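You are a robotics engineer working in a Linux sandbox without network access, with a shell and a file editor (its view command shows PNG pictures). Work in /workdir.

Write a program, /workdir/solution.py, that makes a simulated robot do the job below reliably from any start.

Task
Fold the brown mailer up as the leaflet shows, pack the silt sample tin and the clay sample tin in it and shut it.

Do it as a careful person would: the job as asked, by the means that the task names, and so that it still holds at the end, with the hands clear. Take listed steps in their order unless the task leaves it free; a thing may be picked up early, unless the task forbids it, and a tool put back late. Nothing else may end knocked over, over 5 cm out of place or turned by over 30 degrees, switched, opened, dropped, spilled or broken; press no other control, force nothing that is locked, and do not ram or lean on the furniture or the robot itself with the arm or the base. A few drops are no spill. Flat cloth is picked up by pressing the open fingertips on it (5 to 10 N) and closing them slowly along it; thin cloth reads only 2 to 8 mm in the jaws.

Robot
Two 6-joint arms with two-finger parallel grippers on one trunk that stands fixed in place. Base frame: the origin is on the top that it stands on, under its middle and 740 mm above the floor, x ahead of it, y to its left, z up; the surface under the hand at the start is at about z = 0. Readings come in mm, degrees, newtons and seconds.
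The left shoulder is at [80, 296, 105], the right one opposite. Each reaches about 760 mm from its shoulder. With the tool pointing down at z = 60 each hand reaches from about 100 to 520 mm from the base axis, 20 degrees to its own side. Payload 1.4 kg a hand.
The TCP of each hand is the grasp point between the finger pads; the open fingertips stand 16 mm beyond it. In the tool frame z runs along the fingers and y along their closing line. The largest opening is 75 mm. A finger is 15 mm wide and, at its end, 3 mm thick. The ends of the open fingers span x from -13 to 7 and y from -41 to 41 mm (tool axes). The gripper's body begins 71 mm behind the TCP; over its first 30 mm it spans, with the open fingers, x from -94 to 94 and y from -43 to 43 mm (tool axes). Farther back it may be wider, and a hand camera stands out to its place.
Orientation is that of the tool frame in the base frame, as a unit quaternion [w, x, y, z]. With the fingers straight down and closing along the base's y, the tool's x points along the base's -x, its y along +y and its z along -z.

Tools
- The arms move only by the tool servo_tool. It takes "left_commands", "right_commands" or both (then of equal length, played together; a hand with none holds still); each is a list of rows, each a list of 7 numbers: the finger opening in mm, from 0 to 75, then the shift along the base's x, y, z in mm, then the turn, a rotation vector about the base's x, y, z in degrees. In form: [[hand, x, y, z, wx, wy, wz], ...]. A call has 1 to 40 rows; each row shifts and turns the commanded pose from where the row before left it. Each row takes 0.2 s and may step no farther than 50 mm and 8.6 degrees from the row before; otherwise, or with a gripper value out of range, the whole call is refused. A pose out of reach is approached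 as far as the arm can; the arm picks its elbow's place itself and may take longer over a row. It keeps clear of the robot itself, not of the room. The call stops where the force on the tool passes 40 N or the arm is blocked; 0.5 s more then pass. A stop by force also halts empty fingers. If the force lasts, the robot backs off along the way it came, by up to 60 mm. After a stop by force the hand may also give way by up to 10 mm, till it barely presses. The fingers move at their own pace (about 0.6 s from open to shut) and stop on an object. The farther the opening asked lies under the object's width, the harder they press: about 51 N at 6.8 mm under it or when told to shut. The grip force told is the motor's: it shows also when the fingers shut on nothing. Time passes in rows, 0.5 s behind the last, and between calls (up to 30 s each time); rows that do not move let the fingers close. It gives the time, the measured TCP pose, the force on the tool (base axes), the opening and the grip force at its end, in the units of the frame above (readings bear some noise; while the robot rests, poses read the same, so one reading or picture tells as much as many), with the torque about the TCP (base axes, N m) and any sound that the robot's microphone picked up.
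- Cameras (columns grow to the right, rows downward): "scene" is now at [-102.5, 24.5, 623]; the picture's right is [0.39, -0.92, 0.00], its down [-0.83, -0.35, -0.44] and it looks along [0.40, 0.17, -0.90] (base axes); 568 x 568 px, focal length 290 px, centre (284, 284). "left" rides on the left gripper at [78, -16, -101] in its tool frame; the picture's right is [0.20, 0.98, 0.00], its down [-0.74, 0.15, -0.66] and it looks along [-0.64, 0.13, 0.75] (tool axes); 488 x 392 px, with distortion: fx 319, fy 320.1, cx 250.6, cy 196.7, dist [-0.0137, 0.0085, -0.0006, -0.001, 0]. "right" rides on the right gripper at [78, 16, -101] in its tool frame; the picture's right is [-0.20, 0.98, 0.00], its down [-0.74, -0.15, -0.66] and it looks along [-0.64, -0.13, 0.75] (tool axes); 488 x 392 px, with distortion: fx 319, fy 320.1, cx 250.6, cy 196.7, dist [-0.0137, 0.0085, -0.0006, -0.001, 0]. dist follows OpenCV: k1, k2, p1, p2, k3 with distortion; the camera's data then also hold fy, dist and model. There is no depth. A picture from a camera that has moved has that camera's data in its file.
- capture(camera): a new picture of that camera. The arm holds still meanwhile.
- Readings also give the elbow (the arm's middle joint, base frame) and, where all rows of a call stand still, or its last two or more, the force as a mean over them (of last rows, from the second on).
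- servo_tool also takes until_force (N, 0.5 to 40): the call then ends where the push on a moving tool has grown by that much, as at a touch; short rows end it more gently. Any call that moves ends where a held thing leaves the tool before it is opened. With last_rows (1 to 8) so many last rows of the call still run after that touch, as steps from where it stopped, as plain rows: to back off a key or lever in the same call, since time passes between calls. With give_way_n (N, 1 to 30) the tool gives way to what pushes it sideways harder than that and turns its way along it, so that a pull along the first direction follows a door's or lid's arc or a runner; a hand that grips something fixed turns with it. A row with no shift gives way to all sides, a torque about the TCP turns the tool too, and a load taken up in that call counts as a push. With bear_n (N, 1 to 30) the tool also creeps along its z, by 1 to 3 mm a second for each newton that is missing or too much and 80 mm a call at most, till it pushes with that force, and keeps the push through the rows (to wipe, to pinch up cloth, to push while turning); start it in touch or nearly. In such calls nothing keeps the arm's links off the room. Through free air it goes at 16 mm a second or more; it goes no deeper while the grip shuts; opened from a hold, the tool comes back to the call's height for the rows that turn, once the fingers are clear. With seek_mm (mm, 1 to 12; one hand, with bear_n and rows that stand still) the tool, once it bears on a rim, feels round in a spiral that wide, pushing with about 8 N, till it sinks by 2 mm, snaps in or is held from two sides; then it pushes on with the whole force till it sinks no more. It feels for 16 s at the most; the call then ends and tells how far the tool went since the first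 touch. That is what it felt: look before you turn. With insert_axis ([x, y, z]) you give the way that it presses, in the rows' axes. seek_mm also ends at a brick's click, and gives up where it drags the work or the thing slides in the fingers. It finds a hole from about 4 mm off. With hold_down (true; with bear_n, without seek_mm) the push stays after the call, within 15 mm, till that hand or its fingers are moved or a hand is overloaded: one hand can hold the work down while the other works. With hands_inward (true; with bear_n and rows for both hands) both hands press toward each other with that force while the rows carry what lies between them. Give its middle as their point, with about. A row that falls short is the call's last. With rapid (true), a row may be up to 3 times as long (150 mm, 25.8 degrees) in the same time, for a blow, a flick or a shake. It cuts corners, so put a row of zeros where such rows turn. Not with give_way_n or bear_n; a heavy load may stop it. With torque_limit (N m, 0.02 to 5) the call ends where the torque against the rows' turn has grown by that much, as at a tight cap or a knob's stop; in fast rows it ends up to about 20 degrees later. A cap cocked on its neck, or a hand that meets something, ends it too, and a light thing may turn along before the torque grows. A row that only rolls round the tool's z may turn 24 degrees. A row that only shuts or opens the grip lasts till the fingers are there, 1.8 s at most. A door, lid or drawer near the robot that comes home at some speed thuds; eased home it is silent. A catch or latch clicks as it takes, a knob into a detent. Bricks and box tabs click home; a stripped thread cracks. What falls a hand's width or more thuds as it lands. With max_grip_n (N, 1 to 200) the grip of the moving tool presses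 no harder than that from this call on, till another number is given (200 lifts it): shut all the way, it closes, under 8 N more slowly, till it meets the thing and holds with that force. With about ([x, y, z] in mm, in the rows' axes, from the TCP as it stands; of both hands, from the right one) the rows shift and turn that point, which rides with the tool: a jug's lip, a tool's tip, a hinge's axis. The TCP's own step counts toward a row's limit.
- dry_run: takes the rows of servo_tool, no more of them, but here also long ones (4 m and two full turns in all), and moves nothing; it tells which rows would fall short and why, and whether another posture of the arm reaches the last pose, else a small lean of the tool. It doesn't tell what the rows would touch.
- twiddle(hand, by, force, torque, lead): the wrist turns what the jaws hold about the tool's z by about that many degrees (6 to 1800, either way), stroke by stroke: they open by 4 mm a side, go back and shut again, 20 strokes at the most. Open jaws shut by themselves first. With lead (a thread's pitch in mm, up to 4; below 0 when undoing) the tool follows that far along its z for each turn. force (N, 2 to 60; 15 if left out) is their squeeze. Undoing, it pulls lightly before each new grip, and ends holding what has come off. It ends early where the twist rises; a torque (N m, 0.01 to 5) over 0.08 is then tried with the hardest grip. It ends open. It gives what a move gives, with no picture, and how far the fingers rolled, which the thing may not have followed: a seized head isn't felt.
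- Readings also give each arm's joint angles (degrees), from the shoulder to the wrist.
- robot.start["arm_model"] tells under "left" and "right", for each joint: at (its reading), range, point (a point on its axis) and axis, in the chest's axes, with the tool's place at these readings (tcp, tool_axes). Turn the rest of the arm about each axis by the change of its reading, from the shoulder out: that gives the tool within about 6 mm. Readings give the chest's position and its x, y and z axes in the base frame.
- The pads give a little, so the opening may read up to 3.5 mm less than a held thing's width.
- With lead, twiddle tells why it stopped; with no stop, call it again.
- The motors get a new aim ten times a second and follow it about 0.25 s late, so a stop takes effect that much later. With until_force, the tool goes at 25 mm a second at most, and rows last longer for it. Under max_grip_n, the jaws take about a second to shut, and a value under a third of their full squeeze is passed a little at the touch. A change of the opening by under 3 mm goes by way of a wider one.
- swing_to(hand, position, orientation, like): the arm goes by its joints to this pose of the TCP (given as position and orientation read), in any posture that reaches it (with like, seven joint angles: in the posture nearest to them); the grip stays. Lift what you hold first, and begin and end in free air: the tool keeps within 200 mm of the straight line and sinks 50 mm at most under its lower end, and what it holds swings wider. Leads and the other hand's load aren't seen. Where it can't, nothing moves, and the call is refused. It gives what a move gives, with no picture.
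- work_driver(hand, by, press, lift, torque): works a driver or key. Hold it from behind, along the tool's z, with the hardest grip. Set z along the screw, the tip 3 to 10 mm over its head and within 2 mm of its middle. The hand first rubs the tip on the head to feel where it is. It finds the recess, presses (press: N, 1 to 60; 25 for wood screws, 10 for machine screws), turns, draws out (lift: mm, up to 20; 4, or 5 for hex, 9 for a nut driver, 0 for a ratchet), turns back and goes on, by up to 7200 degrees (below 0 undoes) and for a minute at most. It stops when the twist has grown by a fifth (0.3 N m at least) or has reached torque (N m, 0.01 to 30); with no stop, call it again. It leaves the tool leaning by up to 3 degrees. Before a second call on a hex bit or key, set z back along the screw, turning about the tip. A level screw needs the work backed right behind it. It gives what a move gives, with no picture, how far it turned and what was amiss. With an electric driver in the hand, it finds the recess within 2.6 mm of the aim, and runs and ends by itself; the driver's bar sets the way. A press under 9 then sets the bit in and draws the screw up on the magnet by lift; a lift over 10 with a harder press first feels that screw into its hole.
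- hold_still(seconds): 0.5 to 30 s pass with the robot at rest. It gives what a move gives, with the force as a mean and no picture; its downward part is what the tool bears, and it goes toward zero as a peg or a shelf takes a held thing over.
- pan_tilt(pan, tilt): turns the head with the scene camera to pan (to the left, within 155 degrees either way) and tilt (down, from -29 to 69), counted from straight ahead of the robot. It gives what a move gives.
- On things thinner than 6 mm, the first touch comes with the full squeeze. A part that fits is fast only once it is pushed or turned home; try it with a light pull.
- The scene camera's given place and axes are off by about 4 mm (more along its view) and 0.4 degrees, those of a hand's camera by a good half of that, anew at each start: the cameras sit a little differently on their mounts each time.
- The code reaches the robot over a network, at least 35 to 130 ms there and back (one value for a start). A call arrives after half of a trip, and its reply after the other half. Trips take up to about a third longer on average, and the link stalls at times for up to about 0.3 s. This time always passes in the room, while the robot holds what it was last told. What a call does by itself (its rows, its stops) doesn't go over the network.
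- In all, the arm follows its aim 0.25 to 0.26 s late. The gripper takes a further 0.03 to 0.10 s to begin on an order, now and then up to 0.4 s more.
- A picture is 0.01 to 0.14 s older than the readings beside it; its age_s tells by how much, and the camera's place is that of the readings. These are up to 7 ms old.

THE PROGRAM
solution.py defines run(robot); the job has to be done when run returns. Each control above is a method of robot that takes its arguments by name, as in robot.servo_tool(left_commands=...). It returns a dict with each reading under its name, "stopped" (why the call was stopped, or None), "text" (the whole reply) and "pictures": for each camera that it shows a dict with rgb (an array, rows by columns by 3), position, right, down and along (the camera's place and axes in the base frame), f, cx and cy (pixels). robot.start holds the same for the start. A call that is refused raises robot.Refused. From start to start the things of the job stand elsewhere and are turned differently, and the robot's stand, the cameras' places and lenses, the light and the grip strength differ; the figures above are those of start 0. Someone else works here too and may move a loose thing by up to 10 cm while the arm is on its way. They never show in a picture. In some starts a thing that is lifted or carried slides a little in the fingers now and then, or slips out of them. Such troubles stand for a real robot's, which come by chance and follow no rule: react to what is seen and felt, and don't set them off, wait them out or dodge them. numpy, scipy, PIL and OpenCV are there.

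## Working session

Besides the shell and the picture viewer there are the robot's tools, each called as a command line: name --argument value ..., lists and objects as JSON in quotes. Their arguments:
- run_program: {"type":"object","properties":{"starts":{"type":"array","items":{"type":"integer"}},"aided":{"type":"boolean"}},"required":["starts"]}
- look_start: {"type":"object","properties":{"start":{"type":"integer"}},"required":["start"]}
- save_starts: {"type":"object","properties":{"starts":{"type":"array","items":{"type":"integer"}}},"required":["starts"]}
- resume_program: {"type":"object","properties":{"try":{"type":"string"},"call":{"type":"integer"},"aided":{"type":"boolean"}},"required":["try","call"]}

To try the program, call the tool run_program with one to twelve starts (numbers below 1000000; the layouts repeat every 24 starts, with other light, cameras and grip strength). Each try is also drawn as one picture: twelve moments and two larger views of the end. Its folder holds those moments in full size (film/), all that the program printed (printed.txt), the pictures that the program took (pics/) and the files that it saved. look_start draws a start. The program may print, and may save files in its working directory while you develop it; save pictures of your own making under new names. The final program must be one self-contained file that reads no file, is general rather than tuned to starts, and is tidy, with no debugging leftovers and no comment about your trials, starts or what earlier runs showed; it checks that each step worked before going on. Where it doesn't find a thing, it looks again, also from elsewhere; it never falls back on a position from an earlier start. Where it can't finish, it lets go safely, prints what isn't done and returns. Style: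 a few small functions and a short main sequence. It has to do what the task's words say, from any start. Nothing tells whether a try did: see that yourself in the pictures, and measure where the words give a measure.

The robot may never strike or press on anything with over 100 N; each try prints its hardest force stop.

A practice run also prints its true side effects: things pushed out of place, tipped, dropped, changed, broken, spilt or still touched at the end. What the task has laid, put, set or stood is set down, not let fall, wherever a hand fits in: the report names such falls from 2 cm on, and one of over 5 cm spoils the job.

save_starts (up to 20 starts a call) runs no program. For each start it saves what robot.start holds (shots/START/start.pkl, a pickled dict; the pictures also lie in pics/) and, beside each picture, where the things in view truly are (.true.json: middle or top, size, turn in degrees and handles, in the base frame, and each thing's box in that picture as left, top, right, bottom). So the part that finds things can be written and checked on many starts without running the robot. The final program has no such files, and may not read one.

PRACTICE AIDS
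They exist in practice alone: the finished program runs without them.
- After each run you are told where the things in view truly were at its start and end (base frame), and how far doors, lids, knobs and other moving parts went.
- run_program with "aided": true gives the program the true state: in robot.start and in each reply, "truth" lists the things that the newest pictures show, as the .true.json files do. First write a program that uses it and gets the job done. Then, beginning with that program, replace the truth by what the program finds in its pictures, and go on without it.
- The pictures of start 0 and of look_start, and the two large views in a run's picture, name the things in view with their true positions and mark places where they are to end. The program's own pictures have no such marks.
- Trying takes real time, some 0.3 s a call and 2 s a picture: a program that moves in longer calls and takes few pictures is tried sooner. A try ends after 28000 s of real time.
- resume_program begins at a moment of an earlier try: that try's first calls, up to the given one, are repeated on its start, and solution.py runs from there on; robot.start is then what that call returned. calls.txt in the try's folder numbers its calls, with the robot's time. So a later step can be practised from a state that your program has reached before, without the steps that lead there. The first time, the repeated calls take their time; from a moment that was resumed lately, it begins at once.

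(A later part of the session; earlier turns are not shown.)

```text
truly, at the start (base frame, mm): brown mailer middle [281.0, -305.0, 2.0], turned -79.0 degrees; silt sample tin middle [126.0, -89.0, 12.0], turned -70.0 degrees; brown mailer inside top [285.0, -304.0, 3.0], turned -79.0 degrees; clay sample tin middle [408.0, -582.0, 12.0], turned 132.0 degrees; brown mailer right front ear middle [222.0, -427.0, 2.0], turned to -0.0 degrees (shut 90.0, open 0.0); brown mailer right inner wall middle [313.0, -479.0, 2.0], turned to 0.0 degrees (shut 90.0, open 0.0); brown mailer right wall top middle [308.0, -450.0, 2.0], turned to 0.0 degrees (shut 90.0, open 0.0); brown mailer right outer wall middle [302.0, -419.0, 2.0], turned to -0.0 degrees (shut 90.0, open 0.0); brown mailer front wall middle [201.0, -320.0, 2.0], turned to 0.0 degrees (shut 90.0, open 0.0); brown mailer right back ear middle [380.0, -397.0, 2.0], turned to 0.0 degrees (shut 90.0, open 0.0); mailer leaflet middle [496.0, -51.0, 133.0], turned -34.0 degrees; brown mailer back wall middle [361.0, -290.0, 2.0], turned to -0.0 degrees (shut 90.0, open 0.0); brown mailer left front ear middle [183.0, -213.0, 2.0], turned to -0.0 degrees (shut 90.0, open 0.0); brown mailer right lid wing middle [458.0, -371.0, 2.0], turned to 0.0 degrees (shut 90.0, open 0.0); brown mailer left outer wall middle [260.0, -191.0, 2.0], turned to -0.0 degrees (shut 90.0, open 0.0); brown mailer lid middle [440.0, -276.0, 2.0], turned to -0.0 degrees (shut 90.0, open 0.0)
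truly, at the end (base frame, mm): silt sample tin middle [185.0, -67.0, 15.0], turned 71.0 degrees; brown mailer right wall top middle [185.0, -120.0, 57.0], turned to 81.0 degrees (shut 90.0, open 0.0); brown mailer right outer wall middle [185.0, -123.0, 29.0], turned to 89.6 degrees (shut 90.0, open 0.0); brown mailer right inner wall middle [185.0, -116.0, 31.0], turned to 98.2 degrees (shut 90.0, open 0.0); brown mailer left wall top middle [192.0, 51.0, 57.0], turned to 81.1 degrees (shut 90.0, open 0.0); brown mailer lid middle [189.0, -34.0, 55.0], turned to 90.0 degrees (shut 90.0, open 0.0); mailer leaflet middle [503.0, -58.0, 133.0], turned -34.0 degrees; brown mailer left outer wall middle [192.0, 54.0, 29.0], turned to 89.6 degrees (shut 90.0, open 0.0); brown mailer left inner wall middle [192.0, 47.0, 31.0], turned to 98.1 degrees (shut 90.0, open 0.0); brown mailer tuck flap middle [137.0, -32.0, 30.0], turned to 89.6 degrees (shut 90.0, open 0.0); brown mailer front wall middle [134.0, -32.0, 29.0], turned to 89.0 degrees (shut 90.0, open 0.0)
truly, parts that move: brown mailer right front ear turns from 90 (shut) to 0 (open) degrees: -0 at the start, -66.2 to 159.7 on the way, 89.5 at the end; brown mailer right inner wall turns from 90 (shut) to 0 (open) degrees: 0 at the start, 0 to 109.5 on the way, 98.2 at the end; brown mailer right wall top turns from 90 (shut) to 0 (open) degrees: 0 at the start, -0.2 to 81 on the way, 81 at the end; brown mailer right outer wall turns from 90 (shut) to 0 (open) degrees: -0 at the start, -0 to 90.5 on the way, 89.6 at the end; brown mailer front wall turns from 90 (shut) to 0 (open) degrees: 0 at the start, 0 to 157.1 on the way, 89 at the end; brown mailer right back ear turns from 90 (shut) to 0 (open) degrees: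 0 at the start, -57.8 to 148.2 on the way, 89.5 at the end; brown mailer back wall turns from 90 (shut) to 0 (open) degrees: -0 at the start, -0.1 to 156 on the way, 91.4 at the end; brown mailer left front ear turns from 90 (shut) to 0 (open) degrees: -0 at the start, -66.2 to 164.1 on the way, 89.5 at the end
The mailer is folded, packed and shut.

start 153: the program ran to its end; ended at 1368 s after 739 calls; force stops 0; side effects: none; picture: runs/099_start153/film.png
truly, at the start (base frame, mm): brown mailer middle [153.0, 145.0, 2.0], turned 99.0 degrees; silt sample tin middle [54.0, -87.0, 12.0], turned -30.0 degrees; brown mailer inside top [149.0, 145.0, 3.0], turned 99.0 degrees; clay sample tin middle [170.0, 471.0, 12.0], turned 89.0 degrees; brown mailer right front ear middle [215.0, 265.0, 2.0], turned to -0.0 degrees (shut 90.0, open 0.0); brown mailer front wall middle [234.0, 158.0, 2.0], turned to 0.0 degrees (shut 90.0, open 0.0); brown mailer right outer wall middle [135.0, 260.0, 2.0], turned to -0.0 degrees (shut 90.0, open 0.0); brown mailer right wall top middle [130.0, 291.0, 2.0], turned to 0.0 degrees (shut 90.0, open 0.0); brown mailer right inner wall middle [125.0, 320.0, 2.0], turned to 0.0 degrees (shut 90.0, open 0.0); brown mailer left front ear middle [250.0, 51.0, 2.0], turned to -0.0 degrees (shut 90.0, open 0.0); brown mailer left inner wall middle [181.0, -29.0, 2.0], turned to 0.0 degrees (shut 90.0, open 0.0); brown mailer right back ear middle [57.0, 240.0, 2.0], turned to 0.0 degrees (shut 90.0, open 0.0); brown mailer left outer wall middle [172.0, 31.0, 2.0], turned to -0.0 degrees (shut 90.0, open 0.0); brown mailer back wall middle [73.0, 133.0, 2.0], turned to -0.0 degrees (shut 90.0, open 0.0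); brown mailer left wall top middle [177.0, 0.0, 2.0], turned to 0.0 degrees (shut 90.0, open 0.0); brown mailer left back ear middle [91.0, 26.0, 2.0], turned to 0.0 degrees (shut 90.0, open 0.0)
truly, at the end (base frame, mm): clay sample tin middle [209.0, -73.0, 15.0], turned 55.0 degrees; brown mailer right wall top middle [207.0, -134.0, 57.0], turned to 81.9 degrees (shut 90.0, open 0.0); brown mailer right inner wall middle [208.0, -130.0, 30.0], turned to 97.2 degrees (shut 90.0, open 0.0); brown mailer lid middle [214.0, -49.0, 55.0], turned to 90.3 degrees (shut 90.0, open 0.0); brown mailer back wall middle [267.0, -52.0, 29.0], turned to 91.4 degrees (shut 90.0, open 0.0); brown mailer left wall top middle [219.0, 36.0, 57.0], turned to 80.3 degrees (shut 90.0, open 0.0); brown mailer left outer wall middle [220.0, 40.0, 29.0], turned to 89.6 degrees (shut 90.0, open 0.0); brown mailer left inner wall middle [219.0, 32.0, 31.0], turned to 98.8 degrees (shut 90.0, open 0.0); brown mailer front wall middle [159.0, -45.0, 29.0], turned to 89.0 degrees (shut 90.0, open 0.0)
truly, parts that move: brown mailer right front ear turns from 90 (shut) to 0 (open) degrees: -0 at the start, -69.8 to 160.7 on the way, 89.5 at the end; brown mailer front wall turns from 90 (shut) to 0 (open) degrees: 0 at the start, -0.2 to 158.2 on the way, 89 at the end; brown mailer right outer wall turns from 90 (shut) to 0 (open) degrees: -0 at the start, -0 to 90.6 on the way, 89.5 at the end; brown mailer right wall top turns from 90 (shut) to 0 (open) degrees: 0 at the start, -0.1 to 97.1 on the way, 81.9 at the end; brown mailer right inner wall turns from 90 (shut) to 0 (open) degrees: 0 at the start, 0 to 106.9 on the way, 97.2 at the end; brown mailer left front ear turns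 from 90 (shut) to 0 (open) degrees: -0 at the start, -69.8 to 151.5 on the way, 89.5 at the end; brown mailer left inner wall turns from 90 (shut) to 0 (open) degrees: 0 at the start, -0.5 to 110.5 on the way, 98.8 at the end; brown mailer right back ear turns from 90 (shut) to 0 (open) degrees: 0 at the start, -37.3 to 152.2 on the way, 89.5 at the end
The mailer is folded, packed and shut.

start 156: the program ran to its end; ended at 961 s after 536 calls; force stops 0; side effects: none; picture: runs/099_start156/film.png
truly, at the start (base frame, mm): brown mailer middle [148.0, -65.0, 2.0], turned -87.0 degrees; silt sample tin middle [154.0, 216.0, 12.0], turned 161.0 degrees; brown mailer inside top [152.0, -65.0, 3.0], turned -87.0 degrees; clay sample tin middle [126.0, -531.0, 12.0], turned 21.0 degrees; brown mailer right lid wing middle [315.0, -153.0, 2.0], turned to 0.0 degrees (shut 90.0, open 0.0); brown mailer right back ear middle [233.0, -169.0, 2.0], turned to 0.0 degrees (shut 90.0, open 0.0); mailer leaflet middle [521.0, -55.0, 133.0], turned -93.0 degrees; brown mailer tuck flap middle [385.0, -53.0, 2.0], turned to -0.0 degrees (shut 90.0, open 0.0); brown mailer right inner wall middle [157.0, -242.0, 2.0], turned to 0.0 degrees (shut 90.0, open 0.0); brown mailer lid middle [309.0, -57.0, 2.0], turned to -0.0 degrees (shut 90.0, open 0.0); brown mailer right wall top middle [155.0, -212.0, 2.0], turned to 0.0 degrees (shut 90.0, open 0.0); brown mailer left lid wing middle [305.0, 40.0, 2.0], turned to 0.0 degrees (shut 90.0, open 0.0); brown mailer right outer wall middle [154.0, -181.0, 2.0], turned to -0.0 degrees (shut 90.0, open 0.0); brown mailer back wall middle [229.0, -61.0, 2.0], turned to -0.0 degrees (shut 90.0, open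 0.0); brown mailer left back ear middle [222.0, 48.0, 2.0], turned to 0.0 degrees (shut 90.0, open 0.0); brown mailer left inner wall middle [138.0, 112.0, 2.0], turned to 0.0 degrees (shut 90.0, open 0.0)
truly, at the end (base frame, mm): brown mailer middle [230.0, -37.0, 2.0], turned -88.0 degrees; silt sample tin middle [227.0, 376.0, 12.0], turned 101.0 degrees; brown mailer inside top [234.0, -37.0, 3.0], turned -88.0 degrees; brown mailer right lid wing middle [312.0, -131.0, 107.0], turned to -4.4 degrees (shut 90.0, open 0.0); brown mailer tuck flap middle [322.0, -34.0, 181.0], turned to 0.1 degrees (shut 90.0, open 0.0); brown mailer left lid wing middle [303.0, 63.0, 108.0], turned to 0.2 degrees (shut 90.0, open 0.0); brown mailer right back ear middle [270.0, -119.0, 32.0], turned to 93.4 degrees (shut 90.0, open 0.0); brown mailer right inner wall middle [237.0, -214.0, 2.0], turned to -0.0 degrees (shut 90.0, open 0.0); brown mailer right wall top middle [236.0, -184.0, 2.0], turned to -0.0 degrees (shut 90.0, open 0.0); brown mailer lid middle [306.0, -34.0, 107.0], turned to -0.4 degrees (shut 90.0, open 0.0); brown mailer right outer wall middle [235.0, -153.0, 2.0], turned to 0.1 degrees (shut 90.0, open 0.0); brown mailer right front ear middle [204.0, -126.0, 27.0], turned to 83.1 degrees (shut 90.0, open 0.0); brown mailer left inner wall middle [224.0, 140.0, 2.0], turned to 0.7 degrees (shut 90.0, open 0.0); brown mailer left wall top middle [225.0, 110.0, 2.0], turned to -0.8 degrees (shut 90.0, open 0.0); brown mailer left back ear middle [264.0, 47.0, 32.0], turned to 94.3 degrees (shut 90.0, open 0.0); brown mailer back wall middle [290.0, -35.0, 29.0], turned to 78.4 degrees (shut 90.0, open 0.0)
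truly, parts that move: brown mailer right lid wing turns from 90 (shut) to 0 (open) degrees: 0 at the start, -33.9 to 42.7 on the way, -4.4 at the end; brown mailer right back ear turns from 90 (shut) to 0 (open) degrees: 0 at the start, -66.3 to 157 on the way, 93.4 at the end; brown mailer tuck flap turns from 90 (shut) to 0 (open) degrees: -0 at the start, -0 to 0.1 on the way, 0.1 at the end; brown mailer right inner wall turns from 90 (shut) to 0 (open) degrees: 0 at the start, 0 to 0 on the way, -0 at the end; brown mailer lid turns from 90 (shut) to 0 (open) degrees: -0 at the start, -10 to 12.2 on the way, -0.4 at the end; brown mailer right wall top turns from 90 (shut) to 0 (open) degrees: 0 at the start, 0 to 0 on the way, -0 at the end; brown mailer left lid wing turns from 90 (shut) to 0 (open) degrees: 0 at the start, 0 to 0.3 on the way, 0.2 at the end; brown mailer right outer wall turns from 90 (shut) to 0 (open) degrees: -0 at the start, -0 to 0.5 on the way, 0.1 at the end
Stopped because a left ear jams. Not done: folding the left ears, locking the right side, locking the left side, packing the tins, folding the flap and right wing, folding the left wing, shutting the lid, putting the leaflet back

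start 157: the program ran to its end; ended at 735 s after 530 calls; force stops 0; side effects: mailer on the floor; picture: runs/099_start157/film.png
truly, at the start (base frame, mm): brown mailer middle [139.0, -136.0, 2.0], turned 72.0 degrees; silt sample tin middle [51.0, -484.0, 12.0], turned -137.0 degrees; brown mailer inside top [135.0, -135.0, 3.0], turned 72.0 degrees; clay sample tin middle [84.0, 113.0, 12.0], turned 32.0 degrees; brown mailer left front ear middle [181.0, -264.0, 2.0], turned to -0.0 degrees (shut 90.0, open 0.0); brown mailer front wall middle [216.0, -161.0, 2.0], turned to 0.0 degrees (shut 90.0, open 0.0); brown mailer right front ear middle [249.0, -58.0, 2.0], turned to -0.0 degrees (shut 90.0, open 0.0); brown mailer left outer wall middle [102.0, -246.0, 2.0], turned to -0.0 degrees (shut 90.0, open 0.0); brown mailer left wall top middle [93.0, -275.0, 2.0], turned to 0.0 degrees (shut 90.0, open 0.0); brown mailer left inner wall middle [83.0, -304.0, 2.0], turned to 0.0 degrees (shut 90.0, open 0.0); brown mailer right inner wall middle [194.0, 33.0, 2.0], turned to 0.0 degrees (shut 90.0, open 0.0); brown mailer right outer wall middle [175.0, -26.0, 2.0], turned to -0.0 degrees (shut 90.0, open 0.0); brown mailer right wall top middle [184.0, 4.0, 2.0], turned to 0.0 degrees (shut 90.0, open 0.0); brown mailer left back ear middle [29.0, -214.0, 2.0], turned to 0.0 degrees (shut 90.0, open 0.0); brown mailer back wall middle [61.0, -110.0, 2.0], turned to -0.0 degrees (shut 90.0, open 0.0); brown mailer right back ear middle [96.0, -8.0, 2.0], turned to 0.0 degrees (shut 90.0, open 0.0)
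truly, at the end (base frame, mm): brown mailer middle [635.0, -262.0, -738.0], turned -107.0 degrees; silt sample tin middle [51.0, -484.0, 12.0], turned -137.0 degrees; clay sample tin middle [210.0, 378.0, 12.0], turned 32.0 degrees
truly, parts that move: brown mailer left front ear turns from 90 (shut) to 0 (open) degrees: -0 at the start, -0 to 0.2 on the way, 0 at the end; brown mailer front wall turns from 90 (shut) to 0 (open) degrees: 0 at the start, -0.2 to 0.9 on the way, -0 at the end; brown mailer right front ear turns from 90 (shut) to 0 (open) degrees: -0 at the start, -2.5 to -0 on the way, -0 at the end; brown mailer left outer wall turns from 90 (shut) to 0 (open) degrees: -0 at the start, -0.2 to 0.3 on the way, -0.2 at the end; brown mailer left wall top turns from 90 (shut) to 0 (open) degrees: 0 at the start, -0.1 to 0.3 on the way, -0 at the end; brown mailer left inner wall turns from 90 (shut) to 0 (open) degrees: 0 at the start, 0 to 0.2 on the way, -0 at the end; brown mailer right inner wall turns from 90 (shut) to 0 (open) degrees: 0 at the start, 0 to 0.2 on the way, 0.1 at the end; brown mailer right outer wall turns from 90 (shut) to 0 (open) degrees: -0 at the start, -0.3 to -0 on the way, -0.2 at the end
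Stopped because the mailer is not made out. Not done: laying the blank ready, learning the arms there, lifting the lid, raising the front wall, raising the back wall, folding the right ears, folding the left ears, locking the right side, locking the left side, packing the tins, folding the flap and right wing, folding the left wing, shutting the lid, putting the leaflet back

start 158: the program ran to its end; ended at 1162 s after 610 calls; force stops 0; side effects: none; picture: runs/099_start158/film.png
truly, at the start (base frame, mm): brown mailer middle [173.0, 141.0, 2.0], turned -114.0 degrees; silt sample tin middle [103.0, 499.0, 12.0], turned -31.0 degrees; brown mailer inside top [176.0, 140.0, 3.0], turned -114.0 degrees; clay sample tin middle [294.0, -195.0, 12.0], turned 76.0 degrees; mailer leaflet middle [521.0, 225.0, 133.0], turned -80.0 degrees; brown mailer left lid wing middle [360.0, 164.0, 2.0], turned to 0.0 degrees (shut 90.0, open 0.0); brown mailer left back ear middle [290.0, 208.0, 2.0], turned to 0.0 degrees (shut 90.0, open 0.0); brown mailer left inner wall middle [245.0, 303.0, 2.0], turned to 0.0 degrees (shut 90.0, open 0.0); brown mailer left wall top middle [232.0, 276.0, 2.0], turned to 0.0 degrees (shut 90.0, open 0.0); brown mailer left outer wall middle [220.0, 247.0, 2.0], turned to -0.0 degrees (shut 90.0, open 0.0); brown mailer lid middle [320.0, 76.0, 2.0], turned to -0.0 degrees (shut 90.0, open 0.0); brown mailer back wall middle [247.0, 108.0, 2.0], turned to -0.0 degrees (shut 90.0, open 0.0); brown mailer tuck flap middle [390.0, 45.0, 2.0], turned to -0.0 degrees (shut 90.0, open 0.0); brown mailer left front ear middle [143.0, 273.0, 2.0], turned to -0.0 degrees (shut 90.0, open 0.0); brown mailer right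 lid wing middle [282.0, -13.0, 2.0], turned to 0.0 degrees (shut 90.0, open 0.0); brown mailer front wall middle [98.0, 174.0, 2.0], turned to 0.0 degrees (shut 90.0, open 0.0)
truly, at the end (base frame, mm): silt sample tin middle [212.0, -74.0, 15.0], turned 104.0 degrees; brown mailer right wall top middle [210.0, -131.0, 57.0], turned to 82.5 degrees (shut 90.0, open 0.0); brown mailer right inner wall middle [210.0, -127.0, 30.0], turned to 96.7 degrees (shut 90.0, open 0.0); mailer leaflet middle [521.0, 225.0, 133.0], turned -80.0 degrees; brown mailer lid middle [216.0, -46.0, 54.0], turned to 91.0 degrees (shut 90.0, open 0.0); brown mailer left wall top middle [222.0, 39.0, 57.0], turned to 80.0 degrees (shut 90.0, open 0.0); brown mailer left outer wall middle [222.0, 42.0, 29.0], turned to 89.6 degrees (shut 90.0, open 0.0); brown mailer left inner wall middle [222.0, 35.0, 31.0], turned to 99.1 degrees (shut 90.0, open 0.0); brown mailer front wall middle [162.0, -42.0, 29.0], turned to 89.0 degrees (shut 90.0, open 0.0)
truly, parts that move: brown mailer left lid wing turns from 90 (shut) to 0 (open) degrees: 0 at the start, 0 to 164.3 on the way, 97.5 at the end; brown mailer left back ear turns from 90 (shut) to 0 (open) degrees: 0 at the start, -31.2 to 156.8 on the way, 89.5 at the end; brown mailer left inner wall turns from 90 (shut) to 0 (open) degrees: 0 at the start, 0 to 110.8 on the way, 99.1 at the end; brown mailer left wall top turns from 90 (shut) to 0 (open) degrees: 0 at the start, -0.9 to 84.6 on the way, 80 at the end; brown mailer left outer wall turns from 90 (shut) to 0 (open) degrees: -0 at the start, -0.1 to 90.7 on the way, 89.6 at the end; brown mailer lid turns from 90 (shut) to 0 (open) degrees: -0 at the start, -3.2 to 91.1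 on the way, 91 at the end; brown mailer back wall turns from 90 (shut) to 0 (open) degrees: -0 at the start, -0 to 149 on the way, 91.4 at the end; brown mailer tuck flap turns from 90 (shut) to 0 (open) degrees: -0 at the start, -0 to 117.1 on the way, 88.6 at the end
The mailer is folded, packed and shut.

start 159: the program ran to its end; ended at 1184 s after 640 calls; force stops 0; side effects: none; picture: runs/099_start159/film.png
truly, at the start (base frame, mm): brown mailer middle [182.0, -96.0, 2.0], turned -54.0 degrees; silt sample tin middle [234.0, 309.0, 12.0], turned 36.0 degrees; brown mailer inside top [185.0, -94.0, 3.0], turned -54.0 degrees; clay sample tin middle [96.0, -450.0, 12.0], turned 126.0 degrees; mailer leaflet middle [508.0, -157.0, 133.0], turned -95.0 degrees; brown mailer right inner wall middle [287.0, -239.0, 2.0], turned to 0.0 degrees (shut 90.0, open 0.0); brown mailer right wall top middle [269.0, -215.0, 2.0], turned to 0.0 degrees (shut 90.0, open 0.0); brown mailer right back ear middle [311.0, -137.0, 2.0], turned to 0.0 degrees (shut 90.0, open 0.0); brown mailer right outer wall middle [251.0, -190.0, 2.0], turned to -0.0 degrees (shut 90.0, open 0.0); brown mailer right lid wing middle [370.0, -79.0, 2.0], turned to 0.0 degrees (shut 90.0, open 0.0); brown mailer right front ear middle [182.0, -231.0, 2.0], turned to -0.0 degrees (shut 90.0, open 0.0); brown mailer tuck flap middle [374.0, 44.0, 2.0], turned to -0.0 degrees (shut 90.0, open 0.0); brown mailer left lid wing middle [256.0, 78.0, 2.0], turned to 0.0 degrees (shut 90.0, open 0.0); brown mailer back wall middle [248.0, -48.0, 2.0], turned to -0.0 degrees (shut 90.0, open 0.0); brown mailer lid middle [312.0, -1.0, 2.0], turned to -0.0 degrees (shut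 90.0, open 0.0); brown mailer front wall middle [117.0, -144.0, 2.0], turned to 0.0 degrees (shut 90.0, open 0.0)
truly, at the end (base frame, mm): silt sample tin middle [211.0, -76.0, 15.0], turned 42.0 degrees; brown mailer right wall top middle [211.0, -132.0, 57.0], turned to 80.3 degrees (shut 90.0, open 0.0); brown mailer right inner wall middle [211.0, -129.0, 31.0], turned to 98.9 degrees (shut 90.0, open 0.0); mailer leaflet middle [508.0, -157.0, 133.0], turned -95.0 degrees; brown mailer lid middle [215.0, -47.0, 54.0], turned to 90.8 degrees (shut 90.0, open 0.0); brown mailer left wall top middle [220.0, 38.0, 57.0], turned to 81.5 degrees (shut 90.0, open 0.0); brown mailer left outer wall middle [220.0, 41.0, 29.0], turned to 89.5 degrees (shut 90.0, open 0.0); brown mailer left inner wall middle [220.0, 34.0, 31.0], turned to 97.7 degrees (shut 90.0, open 0.0); brown mailer front wall middle [161.0, -44.0, 29.0], turned to 89.0 degrees (shut 90.0, open 0.0)
truly, parts that move: brown mailer right inner wall turns from 90 (shut) to 0 (open) degrees: 0 at the start, 0 to 111.2 on the way, 98.9 at the end; brown mailer right wall top turns from 90 (shut) to 0 (open) degrees: 0 at the start, -0.2 to 87 on the way, 80.3 at the end; brown mailer right back ear turns from 90 (shut) to 0 (open) degrees: 0 at the start, -31.5 to 152.1 on the way, 89.4 at the end; brown mailer right outer wall turns from 90 (shut) to 0 (open) degrees: -0 at the start, -0 to 90.9 on the way, 89.6 at the end; brown mailer right lid wing turns from 90 (shut) to 0 (open) degrees: 0 at the start, -34 to 164.5 on the way, 95.3 at the end; brown mailer right front ear turns from 90 (shut) to 0 (open) degrees: -0 at the start, -72.2 to 166.4 on the way, 89.5 at the end; brown mailer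 tuck flap turns from 90 (shut) to 0 (open) degrees: -0 at the start, -0.9 to 128.3 on the way, 88.7 at the end; brown mailer left lid wing turns from 90 (shut) to 0 (open) degrees: 0 at the start, -0.1 to 161.5 on the way, 95.9 at the end
The mailer is folded, packed and shut.

start 160: the program ran to its end; ended at 1234 s after 661 calls; force stops 0; side effects: none; picture: runs/099_start160/film.png
truly, at the start (base frame, mm): brown mailer middle [120.0, 101.0, 2.0], turned -95.0 degrees; silt sample tin middle [156.0, 460.0, 12.0], turned -62.0 degrees; brown mailer inside top [124.0, 101.0, 3.0], turned -95.0 degrees; clay sample tin middle [58.0, -170.0, 12.0], turned 152.0 degrees; brown mailer left lid wing middle [290.0, 184.0, 2.0], turned to 0.0 degrees (shut 90.0, open 0.0); brown mailer left back ear middle [209.0, 202.0, 2.0], turned to 0.0 degrees (shut 90.0, open 0.0); brown mailer tuck flap middle [357.0, 81.0, 2.0], turned to -0.0 degrees (shut 90.0, open 0.0); mailer leaflet middle [519.0, 67.0, 133.0], turned -86.0 degrees; brown mailer lid middle [281.0, 87.0, 2.0], turned to -0.0 degrees (shut 90.0, open 0.0); brown mailer left inner wall middle [135.0, 277.0, 2.0], turned to 0.0 degrees (shut 90.0, open 0.0); brown mailer left wall top middle [132.0, 247.0, 2.0], turned to 0.0 degrees (shut 90.0, open 0.0); brown mailer left outer wall middle [130.0, 217.0, 2.0], turned to -0.0 degrees (shut 90.0, open 0.0); brown mailer back wall middle [201.0, 94.0, 2.0], turned to -0.0 degrees (shut 90.0, open 0.0); brown mailer right lid wing middle [274.0, -9.0, 2.0], turned to 0.0 degrees (shut 90.0, open 0.0); brown mailer right back ear middle [191.0, -14.0, 2.0], turned to 0.0 degrees (shut 90.0, open 0.0); brown mailer left front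 ear middle [49.0, 216.0, 2.0], turned to -0.0 degrees (shut 90.0, open 0.0)
truly, at the end (base frame, mm): silt sample tin middle [209.0, -73.0, 15.0], turned 156.0 degrees; brown mailer right wall top middle [204.0, -130.0, 57.0], turned to 79.9 degrees (shut 90.0, open 0.0); brown mailer right inner wall middle [204.0, -127.0, 31.0], turned to 99.2 degrees (shut 90.0, open 0.0); brown mailer lid middle [210.0, -45.0, 55.0], turned to 90.4 degrees (shut 90.0, open 0.0); brown mailer left wall top middle [216.0, 40.0, 57.0], turned to 80.4 degrees (shut 90.0, open 0.0); brown mailer left inner wall middle [216.0, 36.0, 31.0], turned to 98.8 degrees (shut 90.0, open 0.0); mailer leaflet middle [519.0, 67.0, 133.0], turned -86.0 degrees; brown mailer front wall middle [156.0, -42.0, 29.0], turned to 89.0 degrees (shut 90.0, open 0.0)
truly, parts that move: brown mailer left lid wing turns from 90 (shut) to 0 (open) degrees: 0 at the start, 0 to 164.6 on the way, 96.5 at the end; brown mailer left back ear turns from 90 (shut) to 0 (open) degrees: 0 at the start, -27.4 to 156.9 on the way, 89.5 at the end; brown mailer tuck flap turns from 90 (shut) to 0 (open) degrees: -0 at the start, -0.2 to 138.7 on the way, 89.2 at the end; brown mailer lid turns from 90 (shut) to 0 (open) degrees: -0 at the start, -3.9 to 91.1 on the way, 90.4 at the end; brown mailer left inner wall turns from 90 (shut) to 0 (open) degrees: 0 at the start, 0 to 107.7 on the way, 98.8 at the end; brown mailer left wall top turns from 90 (shut) to 0 (open) degrees: 0 at the start, -0.9 to 80.6 on the way, 80.4 at the end; brown mailer left outer wall turns from 90 (shut) to 0 (open) degrees: -0 at the start, -0.1 to 90.6 on the way, 89.6 at the end; brown mailer back wall turns from 90 (shut) to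 0 (open) degrees: -0 at the start, -0 to 147.5 on the way, 91.4 at the end
The mailer is folded, packed and shut.

start 161: the program ran to its end; ended at 1170 s after 627 calls; force stops 0; side effects: none; picture: runs/099_start161/film.png
truly, at the start (base frame, mm): brown mailer middle [127.0, -135.0, 2.0], turned -86.0 degrees; silt sample tin middle [238.0, 113.0, 12.0], turned 122.0 degrees; brown mailer inside top [131.0, -135.0, 3.0], turned -86.0 degrees; clay sample tin middle [303.0, -383.0, 12.0], turned 15.0 degrees; brown mailer right lid wing middle [296.0, -221.0, 2.0], turned to 0.0 degrees (shut 90.0, open 0.0); brown mailer right back ear middle [214.0, -238.0, 2.0], turned to 0.0 degrees (shut 90.0, open 0.0); brown mailer right inner wall middle [139.0, -312.0, 2.0], turned to 0.0 degrees (shut 90.0, open 0.0); brown mailer right wall top middle [137.0, -282.0, 2.0], turned to 0.0 degrees (shut 90.0, open 0.0); mailer leaflet middle [495.0, -193.0, 133.0], turned -103.0 degrees; brown mailer lid middle [288.0, -125.0, 2.0], turned to -0.0 degrees (shut 90.0, open 0.0); brown mailer right outer wall middle [135.0, -251.0, 2.0], turned to -0.0 degrees (shut 90.0, open 0.0); brown mailer tuck flap middle [364.0, -120.0, 2.0], turned to -0.0 degrees (shut 90.0, open 0.0); brown mailer back wall middle [209.0, -130.0, 2.0], turned to -0.0 degrees (shut 90.0, open 0.0); brown mailer right front ear middle [54.0, -249.0, 2.0], turned to -0.0 degrees (shut 90.0, open 0.0); brown mailer left lid wing middle [283.0, -28.0, 2.0], turned to 0.0 degrees (shut 90.0, open 0.0); brown mailer left back ear middle [200.0, -22.0, 2.0], turned to 0.0 degrees (shut 90.0, open 0.0)
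truly, at the end (base frame, mm): silt sample tin middle [205.0, -71.0, 15.0], turned -173.0 degrees; brown mailer right wall top middle [204.0, -131.0, 57.0], turned to 80.0 degrees (shut 90.0, open 0.0); mailer leaflet middle [495.0, -193.0, 133.0], turned -103.0 degrees; brown mailer right inner wall middle [204.0, -127.0, 31.0], turned to 99.1 degrees (shut 90.0, open 0.0); brown mailer left wall top middle [218.0, 39.0, 57.0], turned to 81.8 degrees (shut 90.0, open 0.0); brown mailer lid middle [211.0, -46.0, 55.0], turned to 90.4 degrees (shut 90.0, open 0.0); brown mailer left outer wall middle [219.0, 42.0, 29.0], turned to 89.5 degrees (shut 90.0, open 0.0); brown mailer left inner wall middle [218.0, 35.0, 31.0], turned to 97.4 degrees (shut 90.0, open 0.0); brown mailer front wall middle [157.0, -41.0, 29.0], turned to 89.0 degrees (shut 90.0, open 0.0)
truly, parts that move: brown mailer right lid wing turns from 90 (shut) to 0 (open) degrees: 0 at the start, -33.7 to 163.1 on the way, 96.2 at the end; brown mailer right back ear turns from 90 (shut) to 0 (open) degrees: 0 at the start, -31.6 to 152.2 on the way, 89.4 at the end; brown mailer right inner wall turns from 90 (shut) to 0 (open) degrees: 0 at the start, 0 to 112.3 on the way, 99.1 at the end; brown mailer right wall top turns from 90 (shut) to 0 (open) degrees: 0 at the start, 0 to 81.1 on the way, 80 at the end; brown mailer lid turns from 90 (shut) to 0 (open) degrees: -0 at the start, -2 to 91.1 on the way, 90.4 at the end; brown mailer right outer wall turns from 90 (shut) to 0 (open) degrees: -0 at the start, -0 to 90.7 on the way, 89.6 at the end; brown mailer tuck flap turns from 90 (shut) to 0 (open) degrees: -0 at the start, -0 to 125.8 on the way, 89.2 at the end; brown mailer back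 wall turns from 90 (shut) to 0 (open) degrees: -0 at the start, -0 to 149 on the way, 91.4 at the end
The mailer is folded, packed and shut.

start 154: the program ran to its end; ended at 1241 s after 677 calls; force stops 0; side effects: none; picture: runs/099_start154/film.png
truly, at the start (base frame, mm): brown mailer middle [148.0, -116.0, 2.0], turned -81.0 degrees; silt sample tin middle [187.0, 193.0, 12.0], turned -29.0 degrees; brown mailer inside top [152.0, -115.0, 3.0], turned -81.0 degrees; clay sample tin middle [168.0, -466.0, 12.0], turned -169.0 degrees; mailer leaflet middle [516.0, -262.0, 133.0], turned -100.0 degrees; brown mailer right lid wing middle [324.0, -186.0, 2.0], turned to 0.0 degrees (shut 90.0, open 0.0); brown mailer right back ear middle [244.0, -210.0, 2.0], turned to 0.0 degrees (shut 90.0, open 0.0); brown mailer tuck flap middle [383.0, -79.0, 2.0], turned to -0.0 degrees (shut 90.0, open 0.0); brown mailer right inner wall middle [176.0, -291.0, 2.0], turned to 0.0 degrees (shut 90.0, open 0.0); brown mailer lid middle [308.0, -91.0, 2.0], turned to -0.0 degrees (shut 90.0, open 0.0); brown mailer right wall top middle [171.0, -261.0, 2.0], turned to 0.0 degrees (shut 90.0, open 0.0); brown mailer right outer wall middle [166.0, -230.0, 2.0], turned to -0.0 degrees (shut 90.0, open 0.0); brown mailer back wall middle [229.0, -103.0, 2.0], turned to -0.0 degrees (shut 90.0, open 0.0); brown mailer left lid wing middle [293.0, 5.0, 2.0], turned to 0.0 degrees (shut 90.0, open 0.0); brown mailer right front ear middle [86.0, -236.0, 2.0], turned to -0.0 degrees (shut 90.0, open 0.0); brown mailer left back ear middle [210.0, 4.0, 2.0], turned to 0.0 degrees (shut 90.0, open 0.0)
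truly, at the end (base frame, mm): silt sample tin middle [199.0, -76.0, 15.0], turned -23.0 degrees; brown mailer right wall top middle [197.0, -131.0, 57.0], turned to 81.0 degrees (shut 90.0, open 0.0); mailer leaflet middle [516.0, -262.0, 133.0], turned -100.0 degrees; brown mailer right inner wall middle [197.0, -128.0, 31.0], turned to 98.2 degrees (shut 90.0, open 0.0); brown mailer lid middle [203.0, -46.0, 59.0], turned to 86.1 degrees (shut 90.0, open 0.0); brown mailer left wall top middle [208.0, 39.0, 57.0], turned to 81.2 degrees (shut 90.0, open 0.0); brown mailer left outer wall middle [208.0, 42.0, 29.0], turned to 89.6 degrees (shut 90.0, open 0.0); brown mailer left inner wall middle [208.0, 35.0, 31.0], turned to 97.9 degrees (shut 90.0, open 0.0); brown mailer tuck flap middle [151.0, -43.0, 37.0], turned to 93.3 degrees (shut 90.0, open 0.0); brown mailer front wall middle [148.0, -43.0, 29.0], turned to 89.0 degrees (shut 90.0, open 0.0)
truly, parts that move: brown mailer right lid wing turns from 90 (shut) to 0 (open) degrees: 0 at the start, -34 to 163.4 on the way, 96.3 at the end; brown mailer right back ear turns from 90 (shut) to 0 (open) degrees: 0 at the start, -52.8 to 150.1 on the way, 89.5 at the end; brown mailer tuck flap turns from 90 (shut) to 0 (open) degrees: -0 at the start, -0 to 129.2 on the way, 93.3 at the end; brown mailer right inner wall turns from 90 (shut) to 0 (open) degrees: 0 at the start, 0 to 111.5 on the way, 98.2 at the end; brown mailer lid turns from 90 (shut) to 0 (open) degrees: -0 at the start, -3.5 to 91.2 on the way, 86.1 at the end; brown mailer right wall top turns from 90 (shut) to 0 (open) degrees: 0 at the start, 0 to 84.8 on the way, 81 at the end; brown mailer right outer wall turns from 90 (shut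) to 0 (open) degrees: -0 at the start, -0 to 90.5 on the way, 89.6 at the end; brown mailer back wall turns from 90 (shut) to 0 (open) degrees: -0 at the start, -0 to 154.5 on the way, 91.4 at the end
The mailer is folded, packed and shut.
```

```bash
cd /workdir; ls runs | tail -30; wc -l src/*; ls runs/099_start156 runs/099_start157 | head -50
```

```text
095_start131
095_start133
095_start136
095_start139
095_start141
095_start142
098_start144
098_start145
098_start146
098_start147
098_start148
098_start149
098_start150
098_start151
098_start152
098_start155
098_start163
098_start166
099_start153
099_start154
099_start156
099_start157
099_start158
099_start159
099_start160
099_start161
099_start165
099_start175
099_start187
099_start190
   207 src/a_geometry.py
   105 src/b_things.py
   271 src/c_vision.py
   221 src/d_rig.py
   224 src/e_room.py
   462 src/f_blank.py
   243 src/g_strokes.py
   389 src/h_steps.py
  2122 total
runs/099_start156:
calls.txt
film
film.png
pics
printed.txt
solution.py

runs/099_start157:
calls.txt
film
film.png
pics
printed.txt
solution.py
```

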